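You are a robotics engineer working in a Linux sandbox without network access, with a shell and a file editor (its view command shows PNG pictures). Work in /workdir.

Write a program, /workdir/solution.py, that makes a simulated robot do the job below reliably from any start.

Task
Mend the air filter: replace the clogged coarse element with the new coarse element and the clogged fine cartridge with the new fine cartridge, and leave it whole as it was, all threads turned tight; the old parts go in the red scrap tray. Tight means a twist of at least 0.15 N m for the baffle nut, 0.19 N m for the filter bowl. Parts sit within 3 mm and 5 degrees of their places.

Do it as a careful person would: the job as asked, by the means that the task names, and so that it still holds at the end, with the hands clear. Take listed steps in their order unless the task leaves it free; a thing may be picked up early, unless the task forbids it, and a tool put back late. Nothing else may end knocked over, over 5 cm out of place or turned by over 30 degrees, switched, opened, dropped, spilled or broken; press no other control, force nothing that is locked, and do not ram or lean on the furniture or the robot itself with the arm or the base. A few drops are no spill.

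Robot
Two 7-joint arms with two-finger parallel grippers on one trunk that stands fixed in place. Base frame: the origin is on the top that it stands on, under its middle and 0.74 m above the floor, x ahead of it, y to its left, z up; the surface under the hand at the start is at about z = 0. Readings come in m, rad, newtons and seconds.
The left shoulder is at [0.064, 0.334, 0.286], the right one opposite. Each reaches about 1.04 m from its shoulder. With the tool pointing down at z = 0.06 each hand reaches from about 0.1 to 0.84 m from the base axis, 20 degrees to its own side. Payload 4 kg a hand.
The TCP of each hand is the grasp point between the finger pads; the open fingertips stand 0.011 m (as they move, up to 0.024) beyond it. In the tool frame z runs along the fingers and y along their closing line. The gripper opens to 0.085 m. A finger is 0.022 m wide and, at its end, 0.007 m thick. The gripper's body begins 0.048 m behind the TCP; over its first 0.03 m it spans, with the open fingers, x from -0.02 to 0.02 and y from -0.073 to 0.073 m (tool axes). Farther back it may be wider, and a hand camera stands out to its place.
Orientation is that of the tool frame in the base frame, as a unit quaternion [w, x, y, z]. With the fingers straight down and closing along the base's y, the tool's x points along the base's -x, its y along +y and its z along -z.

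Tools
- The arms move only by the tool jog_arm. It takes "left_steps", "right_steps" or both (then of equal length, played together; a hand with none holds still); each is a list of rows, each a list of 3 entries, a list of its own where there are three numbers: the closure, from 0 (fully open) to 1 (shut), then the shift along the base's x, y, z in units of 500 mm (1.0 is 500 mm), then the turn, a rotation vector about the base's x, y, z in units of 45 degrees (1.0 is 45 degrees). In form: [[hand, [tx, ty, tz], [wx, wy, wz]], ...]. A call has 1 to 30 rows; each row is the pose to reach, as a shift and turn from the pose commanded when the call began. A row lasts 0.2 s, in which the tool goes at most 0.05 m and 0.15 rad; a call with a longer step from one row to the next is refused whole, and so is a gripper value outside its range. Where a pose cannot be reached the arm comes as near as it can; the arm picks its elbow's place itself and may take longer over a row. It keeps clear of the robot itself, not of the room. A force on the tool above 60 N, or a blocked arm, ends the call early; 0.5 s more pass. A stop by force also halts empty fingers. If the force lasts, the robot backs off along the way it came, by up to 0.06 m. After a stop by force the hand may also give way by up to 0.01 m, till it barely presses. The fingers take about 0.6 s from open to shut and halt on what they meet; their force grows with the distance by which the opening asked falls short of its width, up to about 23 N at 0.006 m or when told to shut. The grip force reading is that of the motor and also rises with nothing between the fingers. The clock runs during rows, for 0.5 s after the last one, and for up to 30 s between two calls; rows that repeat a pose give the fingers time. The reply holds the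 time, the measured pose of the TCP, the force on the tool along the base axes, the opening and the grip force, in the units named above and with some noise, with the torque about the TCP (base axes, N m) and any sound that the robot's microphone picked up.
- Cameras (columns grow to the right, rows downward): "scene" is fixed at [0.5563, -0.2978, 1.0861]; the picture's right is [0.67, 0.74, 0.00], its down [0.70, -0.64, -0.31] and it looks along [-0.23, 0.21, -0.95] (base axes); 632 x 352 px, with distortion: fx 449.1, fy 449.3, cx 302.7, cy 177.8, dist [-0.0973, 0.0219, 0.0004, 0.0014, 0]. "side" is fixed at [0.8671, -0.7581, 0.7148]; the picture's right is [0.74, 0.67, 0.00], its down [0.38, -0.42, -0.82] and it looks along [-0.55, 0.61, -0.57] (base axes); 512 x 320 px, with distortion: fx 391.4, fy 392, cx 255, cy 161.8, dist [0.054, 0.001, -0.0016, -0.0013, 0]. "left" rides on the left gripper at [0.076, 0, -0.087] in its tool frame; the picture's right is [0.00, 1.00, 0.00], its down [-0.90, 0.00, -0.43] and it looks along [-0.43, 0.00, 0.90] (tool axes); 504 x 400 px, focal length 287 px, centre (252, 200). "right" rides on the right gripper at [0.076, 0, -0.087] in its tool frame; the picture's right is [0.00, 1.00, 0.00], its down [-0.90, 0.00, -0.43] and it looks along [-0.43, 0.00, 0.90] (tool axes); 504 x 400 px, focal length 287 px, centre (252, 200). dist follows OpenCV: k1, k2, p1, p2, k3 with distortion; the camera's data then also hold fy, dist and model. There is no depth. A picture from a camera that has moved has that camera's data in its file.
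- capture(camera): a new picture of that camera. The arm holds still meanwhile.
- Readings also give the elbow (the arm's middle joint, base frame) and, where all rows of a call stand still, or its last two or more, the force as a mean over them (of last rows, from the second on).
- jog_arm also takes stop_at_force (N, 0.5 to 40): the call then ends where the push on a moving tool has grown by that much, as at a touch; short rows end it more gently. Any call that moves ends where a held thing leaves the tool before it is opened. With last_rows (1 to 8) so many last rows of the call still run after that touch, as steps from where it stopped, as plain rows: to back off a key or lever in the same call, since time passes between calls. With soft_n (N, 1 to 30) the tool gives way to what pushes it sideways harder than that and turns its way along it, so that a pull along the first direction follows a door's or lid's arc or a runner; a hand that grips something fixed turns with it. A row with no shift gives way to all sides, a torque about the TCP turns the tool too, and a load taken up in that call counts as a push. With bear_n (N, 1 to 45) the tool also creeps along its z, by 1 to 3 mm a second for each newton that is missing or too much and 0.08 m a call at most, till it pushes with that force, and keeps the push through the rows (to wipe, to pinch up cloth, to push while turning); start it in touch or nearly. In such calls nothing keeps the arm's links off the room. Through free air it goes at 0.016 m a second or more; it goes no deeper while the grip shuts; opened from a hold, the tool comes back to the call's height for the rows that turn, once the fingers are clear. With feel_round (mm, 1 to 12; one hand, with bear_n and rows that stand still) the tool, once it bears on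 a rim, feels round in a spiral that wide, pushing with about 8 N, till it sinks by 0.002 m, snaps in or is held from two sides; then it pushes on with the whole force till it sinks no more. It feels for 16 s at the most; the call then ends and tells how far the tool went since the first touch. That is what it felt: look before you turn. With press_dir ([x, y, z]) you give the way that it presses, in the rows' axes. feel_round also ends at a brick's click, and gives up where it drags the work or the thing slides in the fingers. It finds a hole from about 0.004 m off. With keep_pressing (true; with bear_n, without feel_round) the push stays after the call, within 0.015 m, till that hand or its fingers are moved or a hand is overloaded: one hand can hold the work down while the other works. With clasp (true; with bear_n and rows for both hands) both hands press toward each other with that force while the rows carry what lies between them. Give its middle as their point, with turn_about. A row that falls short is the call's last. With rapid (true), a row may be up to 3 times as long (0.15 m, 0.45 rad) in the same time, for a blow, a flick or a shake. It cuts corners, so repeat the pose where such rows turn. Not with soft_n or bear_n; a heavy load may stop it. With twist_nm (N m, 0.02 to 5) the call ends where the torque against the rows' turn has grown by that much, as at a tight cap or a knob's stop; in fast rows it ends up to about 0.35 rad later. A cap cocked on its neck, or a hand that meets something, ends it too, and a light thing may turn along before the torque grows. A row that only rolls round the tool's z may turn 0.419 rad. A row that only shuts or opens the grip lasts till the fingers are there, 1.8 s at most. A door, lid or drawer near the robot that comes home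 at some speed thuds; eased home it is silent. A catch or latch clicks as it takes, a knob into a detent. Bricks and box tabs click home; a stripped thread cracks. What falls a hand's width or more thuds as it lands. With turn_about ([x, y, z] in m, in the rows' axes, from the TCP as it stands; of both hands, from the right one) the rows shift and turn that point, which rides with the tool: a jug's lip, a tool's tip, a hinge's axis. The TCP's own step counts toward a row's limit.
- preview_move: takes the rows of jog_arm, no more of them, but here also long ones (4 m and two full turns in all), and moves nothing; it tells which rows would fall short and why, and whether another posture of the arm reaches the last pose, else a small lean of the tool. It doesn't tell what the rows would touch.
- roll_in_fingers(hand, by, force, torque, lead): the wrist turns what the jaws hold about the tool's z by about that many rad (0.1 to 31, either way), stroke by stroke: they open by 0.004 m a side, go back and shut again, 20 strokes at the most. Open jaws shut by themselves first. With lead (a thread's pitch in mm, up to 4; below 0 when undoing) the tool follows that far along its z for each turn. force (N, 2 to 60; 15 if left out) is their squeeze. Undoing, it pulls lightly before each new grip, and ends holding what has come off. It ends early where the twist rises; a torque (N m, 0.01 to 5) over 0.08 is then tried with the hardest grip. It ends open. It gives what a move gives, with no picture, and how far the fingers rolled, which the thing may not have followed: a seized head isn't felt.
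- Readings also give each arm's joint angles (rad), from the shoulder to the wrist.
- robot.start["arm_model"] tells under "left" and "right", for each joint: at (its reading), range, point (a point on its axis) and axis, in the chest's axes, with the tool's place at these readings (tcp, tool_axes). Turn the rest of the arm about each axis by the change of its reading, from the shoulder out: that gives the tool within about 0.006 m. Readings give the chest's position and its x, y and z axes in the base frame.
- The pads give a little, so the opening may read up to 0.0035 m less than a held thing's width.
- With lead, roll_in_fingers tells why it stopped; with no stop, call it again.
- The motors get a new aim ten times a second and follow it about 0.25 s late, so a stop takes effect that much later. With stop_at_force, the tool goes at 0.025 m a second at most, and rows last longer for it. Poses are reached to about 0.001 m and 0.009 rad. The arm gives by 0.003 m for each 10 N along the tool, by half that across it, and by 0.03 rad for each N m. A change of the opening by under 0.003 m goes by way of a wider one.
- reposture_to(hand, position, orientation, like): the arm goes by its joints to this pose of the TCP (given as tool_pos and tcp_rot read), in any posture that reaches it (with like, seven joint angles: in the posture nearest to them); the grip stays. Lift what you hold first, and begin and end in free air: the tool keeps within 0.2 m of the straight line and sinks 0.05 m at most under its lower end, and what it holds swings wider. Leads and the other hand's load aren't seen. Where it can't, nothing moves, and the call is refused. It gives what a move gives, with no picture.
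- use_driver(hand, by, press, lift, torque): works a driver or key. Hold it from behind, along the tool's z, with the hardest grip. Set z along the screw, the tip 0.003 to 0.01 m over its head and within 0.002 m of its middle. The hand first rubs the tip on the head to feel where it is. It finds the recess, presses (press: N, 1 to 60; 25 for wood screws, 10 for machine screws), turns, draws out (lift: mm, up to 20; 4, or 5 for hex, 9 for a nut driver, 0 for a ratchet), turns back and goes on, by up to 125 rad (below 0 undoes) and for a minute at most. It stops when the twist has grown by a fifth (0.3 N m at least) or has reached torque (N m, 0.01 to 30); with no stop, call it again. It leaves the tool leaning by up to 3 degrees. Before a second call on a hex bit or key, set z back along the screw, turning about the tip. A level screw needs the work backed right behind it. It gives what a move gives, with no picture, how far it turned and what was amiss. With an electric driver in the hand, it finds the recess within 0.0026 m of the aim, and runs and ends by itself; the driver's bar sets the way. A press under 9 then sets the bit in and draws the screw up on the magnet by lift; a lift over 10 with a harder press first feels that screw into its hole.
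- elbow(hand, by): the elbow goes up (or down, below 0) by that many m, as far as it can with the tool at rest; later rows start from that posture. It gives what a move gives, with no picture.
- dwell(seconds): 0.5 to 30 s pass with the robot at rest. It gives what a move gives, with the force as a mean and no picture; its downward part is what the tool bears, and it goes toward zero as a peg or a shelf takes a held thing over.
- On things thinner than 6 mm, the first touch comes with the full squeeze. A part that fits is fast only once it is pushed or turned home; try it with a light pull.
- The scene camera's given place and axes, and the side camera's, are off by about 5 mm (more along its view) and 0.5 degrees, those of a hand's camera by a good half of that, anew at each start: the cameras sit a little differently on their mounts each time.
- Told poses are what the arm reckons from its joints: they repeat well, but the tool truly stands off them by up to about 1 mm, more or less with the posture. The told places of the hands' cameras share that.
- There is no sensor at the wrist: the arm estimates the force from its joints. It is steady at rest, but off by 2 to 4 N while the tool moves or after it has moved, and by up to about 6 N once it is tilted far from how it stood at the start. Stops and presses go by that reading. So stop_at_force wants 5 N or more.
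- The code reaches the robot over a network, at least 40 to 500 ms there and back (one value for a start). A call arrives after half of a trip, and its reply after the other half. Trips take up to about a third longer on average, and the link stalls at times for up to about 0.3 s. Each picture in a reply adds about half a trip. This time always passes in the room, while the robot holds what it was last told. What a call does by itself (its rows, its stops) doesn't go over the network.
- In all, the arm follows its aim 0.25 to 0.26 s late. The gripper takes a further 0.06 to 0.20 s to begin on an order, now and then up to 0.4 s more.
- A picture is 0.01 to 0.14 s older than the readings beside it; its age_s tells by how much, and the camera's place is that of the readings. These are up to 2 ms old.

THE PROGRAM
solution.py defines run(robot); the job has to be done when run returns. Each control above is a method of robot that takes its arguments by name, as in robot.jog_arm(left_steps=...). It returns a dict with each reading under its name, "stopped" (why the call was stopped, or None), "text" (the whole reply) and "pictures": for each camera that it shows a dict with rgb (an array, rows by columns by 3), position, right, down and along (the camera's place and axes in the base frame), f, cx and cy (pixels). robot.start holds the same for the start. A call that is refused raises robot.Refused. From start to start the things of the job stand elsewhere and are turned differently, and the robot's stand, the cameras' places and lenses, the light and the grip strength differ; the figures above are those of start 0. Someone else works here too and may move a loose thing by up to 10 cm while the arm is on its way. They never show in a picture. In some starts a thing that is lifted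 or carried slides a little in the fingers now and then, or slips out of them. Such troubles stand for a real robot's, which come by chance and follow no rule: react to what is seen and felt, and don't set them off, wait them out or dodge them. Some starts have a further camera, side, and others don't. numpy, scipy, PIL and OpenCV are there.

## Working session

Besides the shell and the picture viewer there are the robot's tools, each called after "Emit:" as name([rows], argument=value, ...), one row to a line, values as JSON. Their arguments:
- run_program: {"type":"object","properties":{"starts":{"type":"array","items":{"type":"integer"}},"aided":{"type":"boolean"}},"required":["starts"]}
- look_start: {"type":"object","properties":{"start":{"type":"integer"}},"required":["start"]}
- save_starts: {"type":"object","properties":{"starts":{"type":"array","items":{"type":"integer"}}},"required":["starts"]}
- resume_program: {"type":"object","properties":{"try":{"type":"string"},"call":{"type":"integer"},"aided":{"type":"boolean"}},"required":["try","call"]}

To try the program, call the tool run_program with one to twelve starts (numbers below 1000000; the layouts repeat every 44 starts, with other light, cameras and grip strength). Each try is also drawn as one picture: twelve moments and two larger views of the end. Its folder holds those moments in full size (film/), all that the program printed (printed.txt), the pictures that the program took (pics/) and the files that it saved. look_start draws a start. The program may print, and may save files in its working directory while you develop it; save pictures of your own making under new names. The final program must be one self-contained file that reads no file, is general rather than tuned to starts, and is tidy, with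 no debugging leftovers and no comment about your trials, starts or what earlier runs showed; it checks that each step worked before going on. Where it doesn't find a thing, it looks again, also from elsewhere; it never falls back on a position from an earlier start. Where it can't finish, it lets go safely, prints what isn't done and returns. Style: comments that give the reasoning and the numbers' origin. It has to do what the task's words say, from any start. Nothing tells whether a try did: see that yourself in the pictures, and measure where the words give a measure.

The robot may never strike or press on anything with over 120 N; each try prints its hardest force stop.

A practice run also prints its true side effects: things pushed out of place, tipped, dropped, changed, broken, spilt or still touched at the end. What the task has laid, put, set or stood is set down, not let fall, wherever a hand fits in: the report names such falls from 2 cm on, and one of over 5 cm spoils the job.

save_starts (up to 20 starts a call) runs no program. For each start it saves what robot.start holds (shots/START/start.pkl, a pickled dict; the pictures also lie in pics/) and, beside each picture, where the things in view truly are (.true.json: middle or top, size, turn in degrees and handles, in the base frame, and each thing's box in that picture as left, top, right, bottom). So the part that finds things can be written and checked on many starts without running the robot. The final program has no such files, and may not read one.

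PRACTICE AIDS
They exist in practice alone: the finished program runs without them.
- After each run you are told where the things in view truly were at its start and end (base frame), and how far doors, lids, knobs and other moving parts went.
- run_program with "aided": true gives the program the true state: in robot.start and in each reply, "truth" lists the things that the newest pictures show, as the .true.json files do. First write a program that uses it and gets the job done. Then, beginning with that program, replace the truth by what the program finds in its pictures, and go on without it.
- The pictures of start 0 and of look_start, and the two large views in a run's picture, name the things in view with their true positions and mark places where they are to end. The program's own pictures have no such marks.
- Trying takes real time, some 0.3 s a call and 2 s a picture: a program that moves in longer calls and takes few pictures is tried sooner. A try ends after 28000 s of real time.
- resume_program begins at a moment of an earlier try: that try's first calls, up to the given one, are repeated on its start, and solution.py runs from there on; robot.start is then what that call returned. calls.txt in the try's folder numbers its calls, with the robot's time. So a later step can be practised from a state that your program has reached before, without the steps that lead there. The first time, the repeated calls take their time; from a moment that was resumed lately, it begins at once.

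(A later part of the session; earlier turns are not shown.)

```bash
cd /workdir && cat src/b_vision.py
```

```text
# -------------------------------------------------------------------------------------- vision

GROUND = ("bench", "red", "orange")     # the colours of what a loose part can rest on


def ramp(value, zero, one):
    return np.clip((value - zero) / (one - zero), 0, 1)


class View:
    """A picture, sorted into colours, with the camera that took it."""

    def __init__(self, picture):
        self.position = np.array(picture["position"], float)
        self.axes = np.array([picture[name] for name in ("right", "down", "along")], float)
        self.focal = np.array([picture["f"], picture.get("fy", picture["f"])])
        self.centre = np.array([picture["cx"], picture["cy"]])
        self.lens = np.array(picture.get("dist", np.zeros(5)), float)
        self.logs = np.log(cv2.GaussianBlur(picture["rgb"].astype(np.float32), (0, 0), 0.7) + 4)
        self.sight = np.full(self.logs.shape[:2], 9, np.float32)    # how far till the robot hides it

        # The bench's blue paint is the reference for white and for brightness. Against grey it
        # has 0.26 less red and 0.23 more blue than green, in logarithms.
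        red, green, blue = np.moveaxis(self.logs, 2, 0)
        red, blue = red - green, blue - green
        bluest = np.percentile((blue - red)[::4, ::4], 90)
        paint = (blue - red > np.clip(bluest - 0.12, 0.15, 0.28)) & (blue > 0.03) & (green > 3.6)
        if paint.sum() > 500:
            red = red - np.median(red[paint]) - 0.26
            blue = blue - np.median(blue[paint]) + 0.23
        light = green - np.median(green[paint] if paint.sum() > 500 else green)
        # Shadows and sheen come and go, so light and dark are judged against what is around.
        size = 2 * int(0.018 * self.focal[0] / max(self.position[2], 0.15)) + 1
        around = cv2.medianBlur(np.clip(128 + 64 * light[::2, ::2], 0, 255).astype(np.uint8), size)
        relief = light - (cv2.resize(around, light.shape[::-1]).astype(np.float32) - 128) / 64
        cool = blue - red
        grey = ramp(np.hypot(red, blue + 0.04), 0.26, 0.16)
        dull = ramp(np.hypot(red + 0.1, blue - 0.12), 0.4, 0.27)
        self.colours = {
            "bench": ramp(cool, 0.2, 0.36) * ramp(blue, 0.02, 0.1) * ramp(light, -1.1, -0.8),
            "orange": ramp(blue, -0.1, -0.5) * ramp(red + blue, -0.05, -0.3) * ramp(red, -0.1, 0),
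            "red": ramp(red, 0.1, 0.45) * ramp(red + blue, -0.1, 0.1),
            "paper": grey * ramp(light, -0.1, 0.15),
            "white": grey * ramp(light, -0.45, -0.15),
            "green": ramp(red, -0.12, -0.35) * ramp(blue, 0.02, -0.15),
            "brown": ramp(cool, -0.1, -0.4) * ramp(cool, -1.5, -1.2) * ramp(red + blue, 0.35, 0.15),
            "blue": np.maximum(ramp(cool, 0.6, 0.85) * ramp(blue, 0.15, 0.3),
                               ramp(relief, 0.15, 0.3) * ramp(cool, 0.4, 0.5)),
            "dark": np.maximum(ramp(relief, -0.12, -0.4) * dull, grey * ramp(light, 0.1, -0.15)),
        }
        self.light = light

    @property
    def open(self):
        """1 where nothing is in the way at any distance, else 0."""
        return (self.sight > 8).astype(np.float32)

    def project(self, points):
        local = (points - self.position) @ self.axes.T
        flat = local[..., :2] / np.maximum(local[..., 2:], 0.01)
        x, y = flat[..., 0], flat[..., 1]
        k1, k2, p1, p2, k3 = self.lens
        r2 = np.minimum(x * x + y * y, 2.0)     # the lens model holds only inside the picture
        gain = 1 + r2 * (k1 + r2 * (k2 + r2 * k3))
        bent = np.stack([x * gain + 2 * p1 * x * y + p2 * (r2 + 2 * x * x),
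                         y * gain + 2 * p2 * x * y + p1 * (r2 + 2 * y * y)], axis=-1)
        return bent * self.focal + self.centre

    def ground(self, pixels, height=0.0):
        """Where the rays through these pixels meet a level plane."""
        flat = (np.reshape(pixels, (-1, 1, 2)) - self.centre) / self.focal
        flat = cv2.undistortPoints(flat, np.eye(3), self.lens)[:, 0]
        rays = np.column_stack([flat, np.ones(len(flat))]) @ self.axes
        reach = (height - self.position[2]) / np.minimum(rays[:, 2:], -0.05)
        return self.position + rays * reach

    def read(self, image, points):
        """An image's values at points in space; zero outside of the picture."""
        pixels = np.clip(self.project(points), -9, 9999).astype(np.float32)
        flat = pixels.reshape(-1, pixels.shape[-2], 2)
        values = np.vstack([cv2.remap(image, flat[k:k + 30000], None, cv2.INTER_LINEAR)
                            for k in range(0, len(flat), 30000)])
        return values.reshape(pixels.shape[:-1] + image.shape[2:])

    def sees(self, points):
        return self.read(self.sight, points) > np.abs((points - self.position) @ self.axes[2])

    def any_of(self, colours):
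        return np.max([self.colours[name] for name in colours], axis=0)

    def share(self, colour, points):
        """The share of the points that are seen to have this colour."""
        return self.read(self.colours[colour] * self.open, points).mean(axis=-1)

    def shows(self, part):
        """Whether most of a part would be in sight, if it were where it is thought to be."""
        rim = outline(self, part.foot[None], part.axis[None], part.kind.shape[0], 0)
        return self.sees(rim).mean() > 0.75

    def misses(self, part):
        """Whether a part's place is in sight, and the part is plainly not there."""
        inside = outline(self, part.foot[None], part.axis[None], part.kind.shape[0], -0.004)
        return self.shows(part) and self.read(self.any_of(part.colours), inside).mean() < 0.1

    def hide_robot(self, centres, radii):
        """Marks what these balls cover. The robot is grey and black, so colours stay in view."""
        depths = (centres - self.position) @ self.axes[2]
        pixels = self.project(centres)
        for k in np.argsort(-depths):
            if depths[k] > radii[k] and np.abs(pixels[k]).max() < 3000:
                size = int(self.focal[0] * radii[k] / depths[k]) + 2
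                cv2.circle(self.sight, tuple(map(int, pixels[k])), size, float(depths[k]), -1)
        vivid = self.any_of(("bench", "orange", "red", "green"))
        self.sight[(vivid > 0.9) & (self.light > -0.9)] = 9

    def hide_hull(self, corners, depth=0):
        pixels = np.clip(self.project(corners), -3000, 3000).astype(np.int32)
        hull = cv2.fillConvexPoly(np.full_like(self.sight, 9), cv2.convexHull(pixels), depth)
        self.sight = np.minimum(self.sight, hull)

    def blobs(self, colour, height, least, most, gap=1):
        """Middles of the patches of a colour whose areas, at that height, lie between two sizes."""
        mask = (self.colours[colour] * self.open > 0.5).astype(np.uint8)
        mask = cv2.morphologyEx(mask, cv2.MORPH_CLOSE, np.ones((gap, gap), np.uint8))
        _, _, stats, pixels = cv2.connectedComponentsWithStats(mask)
        if len(pixels) < 2:
            return np.zeros((0, 3))
        points = self.ground(pixels[1:], height)
        scale = (points - self.position) @ self.axes[2] / self.focal[0]
        areas = stats[1:, cv2.CC_STAT_AREA] * scale ** 2
        return points[(areas > least) & (areas < most)]


def best_pose(score, seeds, reach):
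    """The best pose (x, y, yaw) within reach of any seed, with its score."""
    around = np.arange(-reach, reach + 0.005, 0.012)
    offsets = grid(around, around, np.arange(0, np.pi, np.pi / 18))
    results = [(0.0, None)]
    for seed in seeds:
        poses = offsets + at_height(seed, 0)
        results += [climb(score, pose, (0.006, 0.006, 0.08), 5)
                    for pose in poses[np.argsort(-score(poses))[:3]]]
    return max(results, key=lambda result: result[0])


def plate_score(view, bands):
    """Scores poses by an orange rim with the bench just outside and grey housings inside."""
    inner, outer = (np.vstack([rectangle(*(PLATE[:2] + side * band), PLATE[2]) for band in bands])
                    for side in (-1, 1))
    housings = rectangle(0.07, 0.022, HOUSING_TOP, 6)
    contrast = (view.colours["orange"] - view.colours["bench"]) * view.open
    return lambda poses: (view.read(contrast, placed(poses, inner)).mean(axis=-1)
                          - view.read(contrast, placed(poses, outer)).mean(axis=-1)
                          - view.share("orange", placed(poses, housings))) / 2


def fit_plate(view, pose):
    """The plate's pose as this view has it, from a rough one. None if too little of it shows."""
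    around = np.arange(-0.024, 0.025, 0.008)
    poses = pose + grid(around, around, [0])
    rough = poses[np.argmax(plate_score(view, (0.006, 0.014))(poses))]
    pixel = np.linalg.norm(at_height(pose, 0) - view.position) / view.focal[0]
    score, pose = climb(plate_score(view, (1.5 * pixel, 3 * pixel)), rough, (0.004, 0.004, 0.03), 5)
    shown = view.sees(placed(pose, rectangle(*PLATE))).mean()
    return pose if shown > 0.35 and score > 0.35 * shown else None


def nut_vote(view, plate):
    """Above zero if the blue nut shows on the plate's first filter, below zero on its second."""
    top = grid(*[np.linspace(-0.011, 0.011, 5)] * 2, [NUT.seat + NUT.height])
    first, second = (placed(plate, top + [side * STATION_OFFSET, 0, 0]) for side in (-1, 1))
    cool = np.clip(view.logs[..., 2] - view.logs[..., 0], 0, 1)
    shown = view.sees(first) & view.sees(second)
    return ((view.read(cool, first) - view.read(cool, second)) * shown).mean()


def find_plate(views):
    """The plate's pose, with its x pointing from the coarse filter to the fine one."""
    found = [best_pose(plate_score(view, (0.006, 0.014)), view.blobs("orange", 0, 0.002, 0.04, 5),
                       0.072) for view in views]
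    score, pose = max(found, key=lambda result: result[0])
    if score < 0.45:
        return None
    fits = [(view, fit_plate(view, pose)) for view in views]
    vote = sum(nut_vote(view, fit) for view, fit in fits if fit is not None)
    return pose + [0, 0, np.pi * (vote < 0)] if abs(vote) > 0.15 else None


def find_box(view, colour, size, seeds):
    """The score and pose of an open box of one colour, such as the tray."""
    rim, foot = (rectangle(*(size[:2] - 0.007), height) for height in (size[2], 0.005))
    outside = [rectangle(*(size[:2] + 0.006), height) for height in (size[2], 0)]
    inside = np.vstack([rim, foot[::2], rectangle(*size[:2] / 2, size[2], 4)])

    def score(poses):
        # Where a wall's outside shows, the colour reaches past the rim but not past the foot.
        spill = np.minimum(*(view.read(view.colours[colour], placed(poses, ring)) for ring in outside))
        return (view.share(colour, placed(poses, inside)) - spill.mean(axis=-1)
                - view.share("bench", placed(poses, np.vstack([rim, foot]))))

    return best_pose(score, seeds, 0.6 * size[:2].max())


def leaflet_face(across, up):
    """Points on the leaflet's face, from the middle of its lower edge; 1 is its rim."""
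    return grid(across, up)[:, [0, 1, 1]] * LEAFLET


def find_leaflet(views, plate):
    """The leaflet is a sheet that hides the bench, with bench before and beside it."""
    face = leaflet_face(np.linspace(-0.96, 0.96, 12), np.linspace(0.03, 0.97, 8))
    rim = np.vstack([leaflet_face(np.linspace(-0.96, 0.96, 16), [0.03]),
                     leaflet_face((-0.96, 0.96), np.linspace(0.03, 0.97, 8))])
    beside = np.vstack([grid(np.linspace(-0.2, 0.2, 16), [-0.01], [0]),
                        leaflet_face((-1.05, 1.05), np.linspace(0.03, 0.97, 8))])

    def score(poses):
        return sum(view.share("paper", placed(poses, np.vstack([face, rim])))
                   - 3 * view.share("bench", placed(poses, np.vstack([face, rim])))
                   + view.share("bench", placed(poses, beside)) for view in views)

    # It stands beside the filter and faces it, so that whoever works there can read it.
    offsets = grid(np.arange(-0.3, 0.31, 0.03), np.arange(0.06, 0.42, 0.03),
                   np.arange(-0.6, 0.61, 0.15))
    poses = np.column_stack([placed(plate, offsets * [1, 1, 0])[0, :, :2], offsets[:, 2] + plate[2]])
    found = [climb(score, pose, (0.015, 0.015, 0.07)) for pose in poses[np.argsort(-score(poses))[:5]]]
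    score, pose = max(found, key=lambda result: result[0])
    return pose if score > 0.6 else None


def bench_points(view):
    """Points of the bench's top that a picture shows. Specks and the dark blue sign are left out."""
    mask = (view.colours["bench"] * view.open > 0.9) & (view.light > -0.45)
    mask = cv2.morphologyEx(mask.astype(np.uint8), cv2.MORPH_OPEN, np.ones((11, 11), np.uint8))
    pixels = 3 * np.argwhere(mask[::3, ::3])[:, ::-1]
    return view.ground(pixels) if len(pixels) else np.zeros((0, 3))


def outline(view, anchors, axes, piece, grow):
    """Points round the silhouettes of cylinders that are grown (or shrunk) all round."""
    radius, low, high = piece
    eye = unit(view.position - anchors)
    side = unit(np.cross(axes, eye))
    front = np.cross(side, axes)
    facing = np.sign((axes * eye).sum(axis=1))[:, None]
    # The camera's side of a cylinder is outlined by its far end, the other side by its near end.
    count = 2 * int(radius / 0.0013)
    angles = np.r_[(np.arange(count) + 0.5) * TURN / count, 0, 0, 0, np.pi, np.pi, np.pi]
    ends = np.r_[-np.sign(np.sin(angles[:count])), -0.6, 0, 0.6, -0.6, 0, 0.6] * facing
    along = (low + high) / 2 + ends * ((high - low) / 2 + grow)
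    ring = np.cos(angles)[:, None] * side[:, None] + np.sin(angles)[:, None] * front[:, None]
    return anchors[:, None] + along[..., None] * axes[:, None] + (radius + grow) * ring


def find_part(view, part, piece, seeds):
    """Yields a standing and a lying fit (score, foot, axis) with a piece of the part at each seed.

    The height of a seed is that of what would carry the part there.
    """
    kind, anchor = part.kind, np.mean(piece[1:])
    layers = np.dstack([view.logs, view.any_of(part.colours)])
    ground = view.any_of(GROUND)
    foreign = view.any_of({"green", "brown", "red", "paper", "blue"} - set(part.colours))
    foreign = np.maximum(foreign - layers[..., 3], 0)

    def pose_of(poses):
        """Feet and axes from the piece's place (x, y, z), the heading and the slope."""
        axes = np.cos(poses[:, 4:]) * spin(poses[:, 3])[:, :, 0] + np.sin(poses[:, 4:]) * UP
        return poses[:, :3] - anchor * axes, axes

    def score(poses, pieces, band):
        # Its own colours just inside of each outline and not outside, and a sharp change across it.
        total = 0
        for each in pieces:
            inner, outer = (outline(view, *pose_of(poses), each, grow) for grow in (-band, band))
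            change = view.read(layers, inner) - view.read(layers, outer)
            edge = np.tanh(np.linalg.norm(change[..., :3], axis=-1) / 0.35)
            shown = view.sees(inner) & view.sees(outer)     # what is hidden is weak evidence
            total += np.where(shown, 0.4 * change[..., 3] + 0.6 * edge, 0.3).mean(axis=1)
        return total / len(pieces) - 0.05 * np.abs(np.sin(2 * poses[:, 4]))     # few lie aslant

    def best(poses, pieces, band, steps):
        rough = poses[np.argmax(score(poses, pieces, max(band, 0.0022)))]
        return climb(lambda poses: score(poses, pieces, band), rough, steps, 3)

    def likeness(pose, band):
        # It must show, have no other thing's colour, and be on something that a part can rest on.
        inner, outer = (outline(view, *pose_of(pose[None]), piece, grow) for grow in (-band, 2 * band))
        value = (ramp(view.sees(inner).mean(), 0.2, 0.5) * ramp(view.read(foreign, inner).mean(), 0.5, 0.1)
                 * ramp(view.read(ground, outer).mean(), 0.1, 0.6))
        if kind is CARTRIDGE:       # their caps are all alike, so a side that shows has to fit
            eye, axis = unit(view.position - pose[:3]), pose_of(pose[None])[1][0]
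            side = (pose[:3] + np.linspace(-0.015, 0.015, 9)[:, None] * axis
                    + kind.radius * unit(eye - (eye @ axis) * axis))
            value *= max(ramp(view.share(part.colours[0], side), 0, 0.25),
                         ramp(abs(eye @ axis), 0.95, 0.98))
        return value

    around, headings = np.linspace(-0.018, 0.018, 10), np.arange(96) * TURN / 96
    for seed in seeds:
        band = max(0.0012, 1.4 * np.linalg.norm(seed - view.position) / view.focal[0])
        start = np.r_[seed, 0, 0]
        standing = best(start + grid(around, around, [anchor], [0], [np.pi / 2]), kind.shape, band,
                        (0.002, 0.002, 0, 0, 0))
        # A lying part is found by the piece and then swung round it; its other end may be propped up.
        pose = best(start + grid(around, around, [kind.radius], headings[:48:4], [0]), [piece], band,
                    (0.002, 0.002, 0, 0.08, 0))[1]
        slopes = {0, 0.2 * np.sign(kind.height / 2 - anchor)}
        lying = best(pose + grid([0], [0], [0], headings, slopes), kind.shape, band,
                     (0.002, 0.002, 0, 0.04, 0))
        for value, pose in (standing, lying):
            (foot,), (axis,) = pose_of(pose[None])
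            yield value * likeness(pose, band), foot, axis


def find_plug(view, centre):
    """A filter's axis, from the black drain plug on its bowl. None if that does not show near centre."""
    def score(points):
        feet = np.column_stack([points, np.full(len(points), BOWL.seat)])
        inner, outer = (view.read(view.light, outline(view, feet, 0 * feet + UP, BOWL.shape[1], grow))
                        for grow in (-0.0012, 0.0012))
        return np.tanh((outer - inner) / 0.3).mean(axis=1)

    around = np.arange(-0.03, 0.031, 0.0015)
    points = centre[:2] + grid(around, around)
    value, point = climb(score, points[np.argmax(score(points))], (0.001, 0.001), 2)
    return at_height(point, 0) if value > 0.7 else None


def find_foot(view, part):
    """1 if a cartridge's bore is at its supposed foot, -1 if not, 0 if neither end shows well."""
    facing = part.axis @ unit(view.position - part.middle)
    end = part.middle + np.sign(facing) * part.axis * part.kind.height / 2
    ring = spin(np.arange(16) * TURN / 16)[:, :, 0] @ frame_along(part.axis).T
    middle, rim = (end + np.vstack([radius * ring for radius in radii])
                   for radii in ((0.001, 0.003), (0.0085, 0.0105)))
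    if abs(facing) < 0.4 or np.linalg.norm(view.position - end) > 0.36 or not view.sees(rim).all():
        return 0
    # The bore is darker than the cap by 0.5 to 1.4 in logarithms; a closed cap varies by 0.2.
    bore = np.median(view.read(view.light, rim)) - np.median(view.read(view.light, middle)) > 0.35
    return 1 if bore == (facing < 0) else -1


def part_seeds(view, part, piece, points):
    """Those of a raster of points, 4 mm apart, at which a piece of a part stands out most."""
    def blur(layer, size):
        raster = view.read(layer * view.open, points + height * UP)
        return cv2.GaussianBlur(raster, (0, 0), size * piece[0] / 0.004)

    height = min(np.mean(piece[1:]), part.kind.radius)      # the lower of standing and lying
    colour, ground = view.colours[part.colours[0]], view.any_of(GROUND)
    contrast = (blur(colour, 0.7) - blur(colour, 2)) * ramp(blur(ground, 2), 0.05, 0.4)
    peaks = (contrast == cv2.dilate(contrast, np.ones((9, 9), np.uint8))) & (contrast > 0.03)
    return points[peaks][np.argsort(-contrast[peaks])]
```

```bash
cd /workdir && cat src/c_motion.py
```

```text
# -------------------------------------------------------------------------------------- solids
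# A solid is (middle, axes, half sizes, padding, whether its cross section is round).

def box(middle, half, axes, pad):
    return middle, axes, half, pad, False


def block(pose, middle, half, pad, tip=0.0):
    """A box that is given in the frame of a thing on the bench."""
    return box(placed(pose, middle)[0, 0], half, spin(pose[2]) @ rotation([tip, 0, 0]), pad)


def rod(one, other, radius):
    one, other = np.array(one, float), np.array(other, float)
    half = (0, 0, np.linalg.norm(other - one) / 2)
    return (one + other) / 2, frame_along(unit(other - one)), half, radius, False


def drum(foot, axis, radius, height, pad):
    return foot + axis * height / 2, frame_along(axis), (radius, radius, height / 2), pad, True


def gaps(solids, centres, radii):
    """Each ball's distance to the nearest solid; below zero inside of one."""
    middle, axes, half, pad, is_round = (np.array(item, np.float32) for item in zip(*solids))
    points = np.reshape(centres, (-1, 3)).astype(np.float32)
    x, y, z = (np.abs(points @ axes[:, :, k].T - (middle * axes[:, :, k]).sum(axis=1))
               for k in range(3))
    is_round = is_round > 0
    x[:, is_round] = np.hypot(x[:, is_round], y[:, is_round])
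    y[:, is_round] = 0
    x, y, z = x - half[:, 0], y - half[:, 1], z - half[:, 2]
    outside = np.sqrt(np.maximum(x, 0) ** 2 + np.maximum(y, 0) ** 2 + np.maximum(z, 0) ** 2)
    inside = np.minimum(np.maximum(np.maximum(x, y), z), 0)
    return (outside + inside - pad).min(axis=1).reshape(np.shape(centres)[:-1]) - radii


def part_balls(kind, foot, axis):
    """A held part as three rings of balls."""
    size = min(kind.radius / 3, kind.height / 2)
    angle, height = grid(np.arange(6) * TURN / 6, np.linspace(size, kind.height - size, 3)).T
    ring = kind.radius - size
    local = np.column_stack([ring * np.cos(angle), ring * np.sin(angle), height])
    return np.column_stack([local @ frame_along(axis).T + foot, np.full(len(local), size)])


TUCKED = np.array([-0.35, 0, 2.05, 0, 1.44])    # joints 2 to 6 of an arm that can swing past the mast


def route(chain, start, goal, on_hand, clearance, laden):
    """Postures that lead from start to goal with room to spare, or None.

    This is a lazy road map in joint space: the cheapest way through a set of postures is tested leg
    by leg, and legs that fail are struck out. A load is carried low, so that it cannot fall far.
    """
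    ends = np.array([start, goal])
    end_balls = arm_balls(chain, ends, on_hand)[0]
    end_gaps = clearance(ends)

    def free(joints):
        # Two centimetres of room are wanted; less will do close to an end that has less itself.
        balls = arm_balls(chain, joints, on_hand)[0]
        away = np.linalg.norm(balls[:, None] - end_balls, axis=-1).max(axis=-1)
        return clearance(joints) > np.minimum(0.02, (end_gaps + 0.2 * away).min(axis=1)) - 0.003

    def leg_free(one, other):
        balls = arm_balls(chain, np.linspace(one, other, 5), on_hand)[0]
        length = np.linalg.norm(np.diff(balls, axis=0), axis=-1).sum(axis=0).max()
        return free(np.linspace(one, other, int(length / 0.02) + 3)).all()

    if end_gaps[1] < -0.003:
        return None
    if leg_free(start, goal):
        return [goal]
    pos, rot = chain.forward(ends)[:2]
    raised = [chain.inverse(pos + lift * UP, rot, ends)
              for lift in (0.03, 0.06, 0.09, 0.13, 0.18, 0.25)]
    chance = np.random.default_rng(0)
    nodes, verdicts = ends, {}
    for count in (0, 80, 300):
        wobble = chance.normal(size=(count, 7)) * [0.4, 0.3, 0, 0.35, 0, 0.15, 0.7]
        wobble[:, 5] -= wobble[:, 1] + wobble[:, 3]     # keeps the tool about as upright as it was
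        fresh = start + chance.random((count, 1)) * (goal - start)
        fresh[::2, 1:6] += np.sqrt(chance.random((count // 2, 1))) * (TUCKED - fresh[::2, 1:6])
        fresh = fresh + wobble if count else np.vstack(raised)
        fresh = fresh[chain.usable(fresh, 0.7)]
        nodes = np.vstack([nodes, fresh[free(fresh)]]) if len(fresh) else nodes
        tcp = chain.forward(nodes)[0]
        length = np.linalg.norm(tcp[:, None] - tcp, axis=-1)
        cost = (length * (1 + (4 * (tcp[:, None, 2] + tcp[:, 2]) if laden else 0))
                + 0.1 * np.linalg.norm(nodes[:, None] - nodes, axis=-1) + 0.01)
        for (one, other), verdict in verdicts.items():
            if not verdict:
                cost[one, other] = cost[other, one] = 0
        for _ in range(400):
            before = dijkstra(cost, indices=1, return_predecessors=True)[1]
            if before[0] < 0:
                break
            path = [0]
            while path[-1] != 1:
                path.append(before[path[-1]])
            for one, other in zip(path, path[1:]):
                if (one, other) not in verdicts:
                    verdicts[one, other] = leg_free(nodes[one], nodes[other])
                if not verdicts[one, other]:
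                    cost[one, other] = cost[other, one] = 0
                    break
            else:
                return list(nodes[path[1:]])
    return None


# ----------------------------------------------------------------------------------------- arm

class Slipped(Setback):
    """The fingers have lost what they held."""


class Arm:
    """One arm, moved to poses in the base frame."""

    def __init__(self, robot, side, readings):
        self.robot, self.side, self.readings = robot, side, readings
        self.chain = Chain(robot.start, side)
        self.closure = np.clip(1 - self.opening / FULL_OPENING, 0, 1)
        self.part = None            # what the fingers hold
        self.hold = None            # its foot and axis in the tool frame
        self.span = 0.0             # the opening at which they took it
        self.aim = self.pos, self.rot
        self.way_out = UP           # the direction in which the hand leaves where it is

    @property
    def pos(self):
        return np.array(self.readings[self.side + "_tool_pos"])

    @property
    def rot(self):
        return Rotation.from_quat(np.roll(self.readings[self.side + "_tcp_rot"], -1)).as_matrix()

    @property
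    def joints(self):
        return np.array(self.readings[self.side + "_joint angles"])

    @property
    def opening(self):
        return self.readings[self.side + "_opening"]

    @property
    def foot(self):
        """Where the foot of the held part is."""
        return self.pos + self.rot @ self.hold[0]

    @property
    def stride(self):
        """The length of a row. A load goes slowly, so that it would not roll far if it fell."""
        return 0.02 if self.part else 0.038

    @property
    def lost_load(self):
        return self.part is not None and self.opening < 0.6 * self.span

    def on_hand(self):
        """Balls on the hand as it is now, and on its load."""
        balls = hand_balls(self.opening)
        return np.vstack([balls, part_balls(self.part.kind, *self.hold)]) if self.part else balls

    def solids(self):
        """The moving links as they stand, for the other arm to keep clear of."""
        points = self.chain.forward(self.joints)[2][0]
        tip, knuckles, wrist = (self.pos - back * self.rot[:, 2] for back in (0.02, 0.13, 0.31))
        return [rod(points[1], points[3], 0.075), rod(points[3], points[5], 0.07),
                rod(wrist, knuckles, 0.06),
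                box(knuckles + 0.03 * self.rot[:, 0], (0.07, 0.05, 0.04), self.rot, 0.015),
                box(tip - 0.02 * self.rot[:, 2], (0.02, 0.075, 0.06), self.rot, 0.015)]

    def clearance(self, joints, on_hand, solids):
        """For each posture, the room left to the solids and the height above the bench."""
        centres, radii = arm_balls(self.chain, joints, on_hand)
        hand = slice(len(on_hand))
        # The arm picks its elbow's place itself, so the elbow needs more room than its size.
        radii[hand.stop:] += 0.005 * (7 - np.abs(np.arange(-6, 8)))
        own = gaps([rod(*item) for item in column(self.chain)], centres[:, hand], radii[hand]).min(axis=1)
        return (np.minimum(gaps(solids, centres, radii).min(axis=1), own - 0.005),
                (centres[..., 2] - radii).min(axis=1))

    def call(self, tool, expected=None, **arguments):
        """Runs a tool that moves, and tells whether it ended at the expected kind of stop."""
        try:
            reply = getattr(self.robot, tool)(**arguments)
        except self.robot.Refused as refusal:
            raise Setback(f"{tool} was refused: {refusal}")
        self.readings.update(reply)
        stopped = reply["stopped"]
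        if stopped or tool != "jog_arm":
            self.aim = self.pos, self.rot
        if self.lost_load or (self.part and "left the tool" in (stopped or "")):
            raise Slipped(f"the {self.part.name} slipped out of the fingers")
        if stopped and not (expected and expected in stopped):
            raise Setback(stopped)
        return bool(stopped)

    def send(self, rows, expected=None, **options):
        """Plays rows of (closure, position, rotation). The robot wants them relative to its aim."""
        pos, rot = self.aim
        steps = [[float(closure), ((to_pos - pos) / 0.5).tolist(),
                  (rotation_vector(to_rot @ rot.T) / (np.pi / 4)).tolist()]
                 for closure, to_pos, to_rot in rows]
        self.closure, self.aim = rows[-1][0], rows[-1][1:]
        stopped = self.call("jog_arm", expected, **{self.side + "_steps": steps}, **options)
        if np.linalg.norm(self.pos - self.aim[0]) > 0.008 and "bear_n" not in options:
            # An aim that is out of reach is given up by the robot; one that meets resistance is kept.
            if np.linalg.norm(self.readings[self.side + "_contact_force"]) < 8:
                self.aim = self.pos, self.rot
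            raise Setback(f"the {self.side} hand fell short of {rows[-1][1].round(3)}")
        return stopped

    def follow(self, poses, **options):
        """Passes through poses, 21 to a call so that no call turns the tool near half round."""
        for first in range(0, len(poses), 21):
            if self.send([(self.closure, *pose) for pose in poses[first:first + 21]], **options):
                return True
        return False

    def line(self, pos, rot):
        """Poses on the straight way from the aim, at most a stride and 0.11 rad apart."""
        from_pos, from_rot = self.aim
        shift, turn = pos - from_pos, rotation_vector(rot @ from_rot.T)
        count = int(max(np.linalg.norm(shift) / self.stride, np.linalg.norm(turn) / 0.11)) + 1
        return [(from_pos + share * shift, rotation(share * turn) @ from_rot)
                for share in np.arange(1, count + 1) / count]

    def arrive(self):
        """After a move in free air: tells whether the pose is as good as it gets.

        Each move ends up to a millimetre off by chance, so only a larger miss counts in full.
        """
        pos, rot = self.aim
        shift, turn = self.pos - pos, rotation_vector(self.rot @ rot.T)
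        exact = np.abs(shift).max() < 0.0012 and np.linalg.norm(turn) < 0.016
        share = 0.3 if exact else 1.0
        self.aim = pos + share * shift, rotation(share * turn) @ rot
        return exact

    def glide(self, pos, rot=None):
        """Goes straight through free air, and makes up for what is missing."""
        rot = self.aim[1] if rot is None else rot
        for _ in range(2):
            self.follow(self.line(pos, rot))
            if self.arrive():
                break

    def feel_to(self, pos, force):
        """Goes slowly to a place. Tells whether a touch ended the move before that."""
        return self.follow(self.line(pos, self.aim[1]), stop_at_force=force,
                           expected="as much as was asked")

    def probe(self, height, force):
        return self.feel_to(at_height(self.aim[0], height), force)

    def back_out(self, distance):
        """Goes back the way it came, as far as it can."""
        try:
            self.feel_to(self.aim[0] + distance * self.way_out, 20)
        except Slipped:
            raise
        except Setback:
            pass

    def reposture(self, start, goal):
        """Goes by the joints, in short hops: on a long one the robot may take a detour of its own."""
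        postures = np.linspace(start, goal, int(np.abs(goal - start)[:6].max() / 0.6) + 2)[1:]
        for posture, tcp, tool in zip(postures, *self.chain.forward(postures)[:2]):
            self.call("reposture_to", hand=self.side, position=tcp.tolist(), like=posture.tolist(),
                      orientation=np.roll(Rotation.from_matrix(tool).as_quat(), 1).tolist())

    def drive(self, path, pos, rot, solids):
        """Follows postures to a pose.

        Led by its hand, the arm lets the elbow stray by 0.1 m, and more in a wide swing. So it goes
        by the joints if the elbow has strayed already, is to swing wide or passes close to something.
        """
        joints, self.way_out = self.joints, UP
        legs = list(zip([joints] + path, path))
        dense = np.vstack([np.linspace(*leg, 500) for leg in legs])
        tcp, tool, points, _ = self.chain.forward(dense)
        if (abs(joints[2]) > 0.4 or abs(joints[4]) > 1.9 or np.ptp(dense[:, 0]) > 1.2
                or gaps(solids, points[:, 3], 0.06).min() < 0.1):
            for leg in legs:
                self.reposture(*leg)
            return self.glide(pos, rot)
        tcp += np.linspace(self.aim[0] - tcp[0], pos - tcp[-1], len(tcp))   # the model's own error
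        turns = np.linalg.norm(rotation_vector(tool[1:] @ tool[:-1].transpose(0, 2, 1)), axis=1)
        shifts = np.linalg.norm(np.diff(tcp, axis=0), axis=1)
        rows = np.cumsum(np.maximum(shifts / self.stride, turns / 0.1))
        picks = np.searchsorted(rows, np.linspace(0, rows[-1], int(rows[-1]) + 2)[1:-1]) + 1
        self.follow([(tcp[k], tool[k]) for k in picks] + [(pos, rot)])
        if not self.arrive():
            self.glide(pos, rot)

    def rolling(self, pos, rot, angle, rise=0.0, closure=1.0):
        """Rows that roll the upright tool by an angle, rising evenly meanwhile.

        The wrist manages 0.23 rad a row; at any more the arm swings its elbow round to help.
        """
        count = int(abs(angle) / 0.23) + 1
        return [(closure, pos + share * rise * UP, spin(share * angle) @ rot)
                for share in np.arange(1, count + 1) / count]

    def regripping(self, kind, pos, angle):
        """Rows that open a little, roll the hand round the part, let it settle and shut again."""
        rot, loose = self.aim[1], 1 - (kind.width + 0.01) / FULL_OPENING
        rows = [(self.closure, pos, rot), (loose, pos, rot)]
        rows += self.rolling(pos, rot, angle, closure=loose)
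        return rows + [rows[-1], (1.0, *rows[-1][1:])]

    def regrip(self, part, pos, angle):
        self.send(self.regripping(part.kind, pos, angle))
        self.check_grip(part)

    def roll_to(self, rot):
        """The roll about the vertical from the aim to this rotation."""
        return rotation_vector(rot @ self.aim[1].T)[2]

    def press(self, force, **options):
        """Pushes along the tool with a force, and takes the push off again."""
        if not self.send([(1.0, *self.aim)] * 6, "sank and bears", bear_n=force, **options):
            # The push stays in the robot's aim: the arm gives by 0.3 mm for each newton.
            self.aim = self.pos - 0.0003 * force * UP, self.aim[1]
            self.send([(1.0, self.pos, self.aim[1])])

    def open(self, width):
        self.part = None
        self.send([(1 - min(width / FULL_OPENING, 1), *self.aim)])

    def check_grip(self, part):
        if abs(self.opening - part.span(self.pos, self.rot)) > 0.005:
            raise Setback(f"the fingers shut to {self.opening:.3f} m, not on the {part.name}")

    def shut(self, part):
        self.send([(1.0, *self.aim)])
        self.check_grip(part)

    def carry(self, part):
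        """Notes that the fingers hold a part, and how."""
        self.part, part.place, part.fallen, part.crowded = part, "hand", False, False
        self.hold, self.span = part.hold(self.pos, self.rot), self.opening
        part.misses.clear()
```

```bash
cd /workdir && sed -n 1,290p src/d_room.py
```

```text
# ---------------------------------------------------------------------------------------- room

class Room:
    """What is known of the workplace."""

    def __init__(self):
        self.plate = self.tray = self.leaflet = self.bin = None     # poses (x, y, yaw)
        self.bin_score = 0.2                # how well the bin has been seen
        self.extent = np.zeros((2, 2))      # the bench's corners in the plate's frame
        self.cells = grid(np.arange(-0.7, 1.1, 0.02), np.arange(-1.0, 1.0, 0.02), [0])
        self.bare = np.zeros(len(self.cells), bool)     # cells that were seen to be plain bench
        self.taken = []         # places where a load has met something that was not seen
        self.coarse, self.fine = Station(-1, (0.003, 0.106)), Station(1, (0.006, 0.083))
        self.coarse_bowl = Part("coarse filter's bowl", BOWL, ("dark",), self.coarse, "filter")
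        self.fine_bowl = Part("fine filter's bowl", BOWL, ("dark",), self.fine, "filter")
        self.nut = Part("baffle nut", NUT, ("blue",), self.coarse, "filter")
        self.old_element = Part("clogged element", ELEMENT, ("brown",), self.coarse, "filter")
        self.new_element = Part("new element", ELEMENT, ("white",), self.coarse, "lost")
        self.old_cartridge = Part("clogged cartridge", CARTRIDGE, ("brown", "dark"), self.fine,
                                  "filter")
        self.new_cartridge = Part("new cartridge", CARTRIDGE, ("green", "dark"), self.fine, "lost")
        self.parts = [self.coarse_bowl, self.fine_bowl, self.nut, self.old_element,
                      self.new_element, self.old_cartridge, self.new_cartridge]

    def set_plate(self, pose):
        self.plate = pose
        for station in (self.coarse, self.fine):
            self.set_station(station, placed(pose, [station.side * STATION_OFFSET, 0, 0])[0, 0])

    def set_station(self, station, centre):
        station.centre = at_height(centre, 0)
        for part in self.parts:
            if part.station is station and part.place == "filter":
                self.seat(part)

    def seat(self, part):
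        part.place, part.axis = "filter", UP
        part.foot = at_height(part.station.centre, part.kind.seat)

    def local(self, pose, points):
        return (points - at_height(pose, 0)) @ spin(pose[2])

    def within(self, pose, half, points):
        return (np.abs(self.local(pose, points)[..., :2]) < half[:2]).all(axis=-1)

    def on_bench(self, points):
        flat = self.local(self.plate, points)[..., :2]
        return ((flat > self.extent[0]) & (flat < self.extent[1])).all(axis=-1)

    def under_leaflet(self, points):
        if self.leaflet is None:
            return np.zeros(len(points), bool)
        return (np.abs(self.local(self.leaflet, points)[:, :2] - (0, 0.1)) < (0.2, 0.08)).all(axis=1)

    def raster(self, height):
        """Points 4 mm apart all over the bench, in rows and columns."""
        x, y = np.meshgrid(*(np.arange(low, high, 0.004) for low, high in self.extent.T))
        return np.dstack([x, y, np.full_like(x, height)]) @ spin(self.plate[2]).T + at_height(self.plate, 0)

    def in_tray(self, point):
        return self.tray is not None and self.within(self.tray, TRAY, point)

    def allowed(self, points):
        """Those of the points at which a part may be set down."""
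        circles = [(point, 0.04) for point in self.taken]
        circles += [(part.middle, 0.14) for part in self.parts if part.crowded]
        for middle, radius in circles:
            points = points[np.linalg.norm((points - middle)[:, :2], axis=1) > radius]
        return points

    def floor(self, point):
        """The height of what would carry a part that had come to rest at this point."""
        if self.within(self.plate, (0.088, 0.034), point):
            return HOUSING_TOP
        return PLATE[2] * self.within(self.plate, PLATE, point) + TRAY_FLOOR * self.in_tray(point)

    def landing(self, kind, foot, axis):
        """The foot and axis with which a part comes to rest, if it is let go at this pose."""
        middle, stands = foot + axis * kind.height / 2, abs(axis[2]) > 0.5
        sense = 1 if kind.reversible else np.sign(axis[2])
        axis = sense * UP if stands else unit(at_height(axis, 0))
        height = self.floor(middle) + (kind.height / 2 if stands else kind.radius)
        return at_height(middle, height) - axis * kind.height / 2, axis

    def hide_decoys(self, view):
        """The brass ports and the leaflet's drawings look like parts; a part may show against them."""
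        for side in (-1, 1):
            port = grid((side * 0.088, side * 0.11), (-0.009, 0.009), (0.026, 0.044))
            view.hide_hull(placed(self.plate, port)[0], 7)
        if self.leaflet is not None:
            corners = [leaflet_face((-1.04, 1.04), (-0.02, 1.03)),
                       grid((-LEAFLET[0], LEAFLET[0]), [0.193], [0])]
            view.hide_hull(placed(self.leaflet, np.vstack(corners))[0], 7)

    def note_bin(self, view):
        """Keeps the best sight of the parts bin. One from afar is never the best there can be."""
        limit = 0.62 if view.position[2] > 0.55 else 1.0
        seeds = view.blobs("orange", 0.06, 0.002, 0.1, 3)
        seeds = seeds[self.on_bench(seeds) & ~self.within(self.plate, PLATE + 0.08, seeds)]
        if self.bin_score < limit:
            score, pose = find_box(view, "orange", BIN, seeds)
            if score > self.bin_score:
                self.bin, self.bin_score = pose, min(score, limit)

    def note_bench(self, view):
        """Widens the known extent of the bench, and notes where it is bare."""
        points = self.local(self.plate, bench_points(view))[:, :2]
        if len(points) > 200:
            low, high = np.percentile(points, (0.1, 99.9), axis=0)
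            self.extent = np.array([np.minimum(self.extent[0], low), np.maximum(self.extent[1], high)])
        self.bare |= view.read(view.colours["bench"] * view.open, self.cells) > 0.8

    def note_clutter(self, view, point):
        """Notes what a close view shows to be other than bench, within a hand's width of a point."""
        near = np.linalg.norm((self.cells - point)[:, :2], axis=1) < 0.05
        self.bare &= ~(near & (view.read((1 - view.colours["bench"]) * view.open, self.cells) > 0.8))

    def filter_body(self):
        return [block(self.plate, (0, 0, 0), PLATE, 0.002),
                block(self.plate, (0, 0, 0), (0.088, 0.035, HOUSING_TOP), 0.003),   # housings
                block(self.plate, (0, 0, 0), (0.085, 0.05, 0.03), 0.002),           # their clamps
                block(self.plate, (0, 0, 0.035), (0.11, 0.009, 0.009), 0.003)]      # their ports

    def solids(self, skip=()):
        """All that the arms must keep clear of, but for the parts and stations in skip."""
        solids = [rod(*item) for item in MAST]
        if self.plate is None:      # nothing is known yet, so all that is low counts as taken
            return solids + [box(np.zeros(3), (2, 2, 0.28), np.eye(3), 0)]
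        # The bench stands in a corner: walls run behind the leaflet and beyond the fine filter's end.
        solids += [block(self.plate, (self.extent[1, 0] + 0.5, 0, 0), (0.5, 3, 3), 0),
                   block(self.plate, (0, self.extent[1, 1] + 0.51, 0), (3, 0.5, 3), 0)]
        solids += self.filter_body()
        if self.leaflet is not None:    # its face, its back and the hollow between them
            solids += [block(self.leaflet, LEAFLET * (0, 0.5, 0.5), (LEAFLET[0], 0.002, 0.153), 0.012,
                             -np.pi / 6),
                       block(self.leaflet, (0, 0.172, 0.13), (LEAFLET[0], 0.02, 0.133), 0.012),
                       block(self.leaflet, (0, 0.12, 0), (LEAFLET[0], 0.06, 0.09), 0.012)]
        for x, y in ((-1, 0), (1, 0), (0, -1), (0, 1)) if self.tray is not None else ():
            solids.append(block(self.tray, (TRAY - 0.003) * (x, y, 0),
                                np.where((x, y, 0), 0.003, TRAY), 0.004))
        if self.bin is not None:        # a poor fit may be off by 0.07 m, a good one by 0.015 m
            solids.append(block(self.bin, (0, 0, 0), BIN,
                                np.interp(self.bin_score, (0.45, 0.65), (0.07, 0.015))))
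        for station in (self.coarse, self.fine):
            if station not in skip:
                solids.append(drum(station.centre, UP, 0.022, 0.071, 0.002))        # the neck
                solids.append(drum(station.centre, UP, *station.pin, 0.002))
        solids += [drum(part.foot, part.axis, part.kind.radius, part.kind.height, 0.003)
                   for part in self.parts
                   if part.place in ("filter", "bench", "tray") and part not in skip
                   and not (part.place == "filter" and part.station in skip)]
        return solids


# ------------------------------------------------------------------------------------ planning

LYING = (np.pi / 2, -np.pi / 2)     # how far a part is tipped when it lies


@dataclass
class Reach:
    """A pose to work at, which the hand enters and leaves along a straight line."""
    arm: Arm
    pos: np.ndarray
    rot: np.ndarray
    lift: np.ndarray        # from it to where the hand arrives
    opening: float          # of the fingers, when they are not holding
    postures: np.ndarray    # above it, and at it
    cost: float
    turn: float = 0.0       # how far the hand may roll there

    @property
    def above(self):
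        return self.pos + self.lift


def in_field(pos, rot, points):
    """For each pose of a hand, which points are in its camera's picture, clear of the fingers."""
    local = (points - pos[:, None]) @ rot - CAMERA
    along, down = local @ (-0.43, 0, 0.9), local @ (-0.9, 0, -0.43)
    return (np.abs(local[..., 1]) < 0.7 * along) & (np.abs(down + 0.25 * along) < 0.3 * along)


class Planner:
    """Chooses poses that an arm can reach with room to spare."""

    def __init__(self, room, arms):
        self.room, self.arms = room, arms
        self.failed = []        # reaches that the hand did not get to, so others are better

    def other(self, arm):
        return self.arms[arm is self.arms[0]]

    def solids(self, arm, skip=()):
        """Of the other arm only the column counts here; the rest of it can make way."""
        return self.room.solids(skip) + [rod(*item) for item in column(self.other(arm).chain)]

    def furniture(self, skip=()):
        return self.room.solids(skip) + [rod(*item) for arm in self.arms for item in column(arm.chain)]

    def rate(self, arm, pos, rot, lift, on_hand, skip, slack=0.0):
        """Postures above and at each pose, and a cost that grows as room gets short."""
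        pos, chain, solids = np.broadcast_to(pos, (len(rot), 3)), arm.chain, self.solids(arm, skip)
        (high, low), cost = np.full((2, len(rot), 7), np.nan), np.full(len(rot), np.inf)
        hand = on_hand[:, :3] @ rot.transpose(0, 2, 1) + pos[:, None]
        good = gaps(solids, hand, on_hand[:, 3]).min(axis=1) + slack > 0
        if good.any():
            low[good] = chain.inverse(pos[good], rot[good])
            good &= chain.usable(low)
        if good.any():
            high[good] = chain.inverse((pos + lift)[good], rot[good], low[good])
            good &= chain.usable(high)
        if good.any():
            way = np.linspace(low[good], high[good], 4).reshape(-1, 7)
            room, height = (value.reshape(4, -1) for value in arm.clearance(way, on_hand, solids))
            clear = (room + slack * np.array([[1], [1], [0.5], [0]]) > 0) & (height > -0.001)
            cost[good] = np.where(clear.all(axis=0),
                                  3 * np.maximum(1 - room.min(axis=0) / 0.025, 0) ** 2
                                  + 0.05 * high[good, 6] ** 2
                                  + 0.1 * np.abs(high[good, 6] - arm.joints[6]), np.inf)
        for reach in self.failed:
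            near = (np.linalg.norm(pos - reach.pos, axis=1) < 0.06) & (reach.arm is arm)
            cost += near * (1 + 2 * ((rot * reach.rot).sum(axis=(1, 2)) > 1 + 2 * np.cos(0.45)))
        return np.stack([high, low], axis=1), cost

    def sweep(self, arm, pos, height, opening, skip, turns):
        """An upright reach at which the hand can roll by one of the turns, the larger the better."""
        count, lift = 32, height * UP
        rot = hand_rotation(np.arange(count) * TURN / count)
        postures, cost = self.rate(arm, pos, rot, lift, hand_balls(opening), skip)
        options = []
        for turn in turns:
            steps = round(turn / TURN * count)
            worst = np.max([np.roll(cost, -step) for step in range(min(steps, 0), max(steps, 0) + 1)],
                           axis=0) + 0.3 * cost + abs(turns[0]) - abs(turn)
            k = np.argmin(worst)
            options.append(Reach(arm, pos, rot[k], lift, opening, postures[k], worst[k],
                                 steps * TURN / count))
        best = min(options, key=lambda reach: reach.cost)
        return best if np.isfinite(best.cost) else None

    def at_filter(self, part, arm, sense):
        """The reach for taking a part off the filter (sense 1) or putting it on (sense -1)."""
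        kind, station = part.kind, part.station
        # Up there a load clears the pin and the parts beneath it, and empty fingers clear the part.
        lift = max(station.pin[1] - kind.seat, kind.height - kind.grip + 0.021) + 0.02
        turns = sense * np.array([2.75, 2.35, 1.95, 1.55, 1.0] if kind.pitch else [0.0])
        return self.sweep(arm, at_height(station.centre, kind.seat + kind.grip), lift,
                          kind.width + 0.018, (station,), turns)

    def from_above(self, part, arm, foot):
        """The reach for taking a standing part with two grips that cross."""
        kind = part.kind
        options = [self.sweep(arm, foot + kind.grip * UP, HOVER - kind.grip, kind.width + spare,
                              (part,), (1.57, -1.57, 1.0, -1.0)) for spare in (0.024, 0.014)]
        options = [reach for reach in options if reach]
        return min(options, key=lambda reach: reach.cost - 80 * reach.opening, default=None)

    def ways(self, part, cramped):
        """The ways of holding a part: the leans, yaws and rolls that will do, and points on it.

        In a cramped place the hand may be rolled round a lying part, and a bowl taken by its plug.
        """
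        kind, heading = part.kind, np.arctan2(part.axis[1], part.axis[0])
        leans = (0, 0.3, -0.3, 0.6, -0.6, 0.8, -0.8, 1.0) + cramped * (-1.0,)
        if not part.lying:
            return [(leans, np.arange(24) * TURN / 24, [0], [part.foot + (kind.grip - PINCH) * UP])]
        shares = (1, 0.7, 1.3) + cramped * (0.4, 1.6)
        rolls = (0,) + cramped * (-0.45, -0.25, 0.25, 0.45)
        # One end may be propped up, but a grip as low as for a level part does no harm.
        foot = at_height(part.foot, self.room.floor(part.middle) + kind.radius)
        axis = at_height(part.axis, 0)
        points = foot + np.outer(shares, axis * min(kind.height / 2, 0.04))
        ways = [(leans, [yaw], rolls, points) for yaw in (heading, heading + np.pi)]
        if kind is not BOWL:        # end to end, if it has rolled against something
            points = points[0] + np.outer((0, 0.005, -0.005), np.cross(UP, axis))
            ways.append((leans, [heading - np.pi / 2, heading + np.pi / 2], [0], points))
        elif cramped:
            ways.append(([0], [heading, heading + np.pi], rolls + (-0.7, 0.7),
                         [foot + PLUG_GRIP * axis - 0.005 * UP]))
        return ways

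    def spoiled(self, part, pos, rot, span, opening):
        """Which poses would strike a part with the palm, or grip the tray's wall along with it."""
        balls = np.vstack([hand_balls(span)[:4], hand_balls(opening)])
        centres = balls[:, :3] @ rot.transpose(0, 2, 1) + pos[:, None]
        body = drum(part.foot, part.axis, part.kind.radius, part.kind.height, 0.002)
        tips = centres[:, :8]
        beyond = self.room.in_tray(tips) != self.room.in_tray(part.middle)
```

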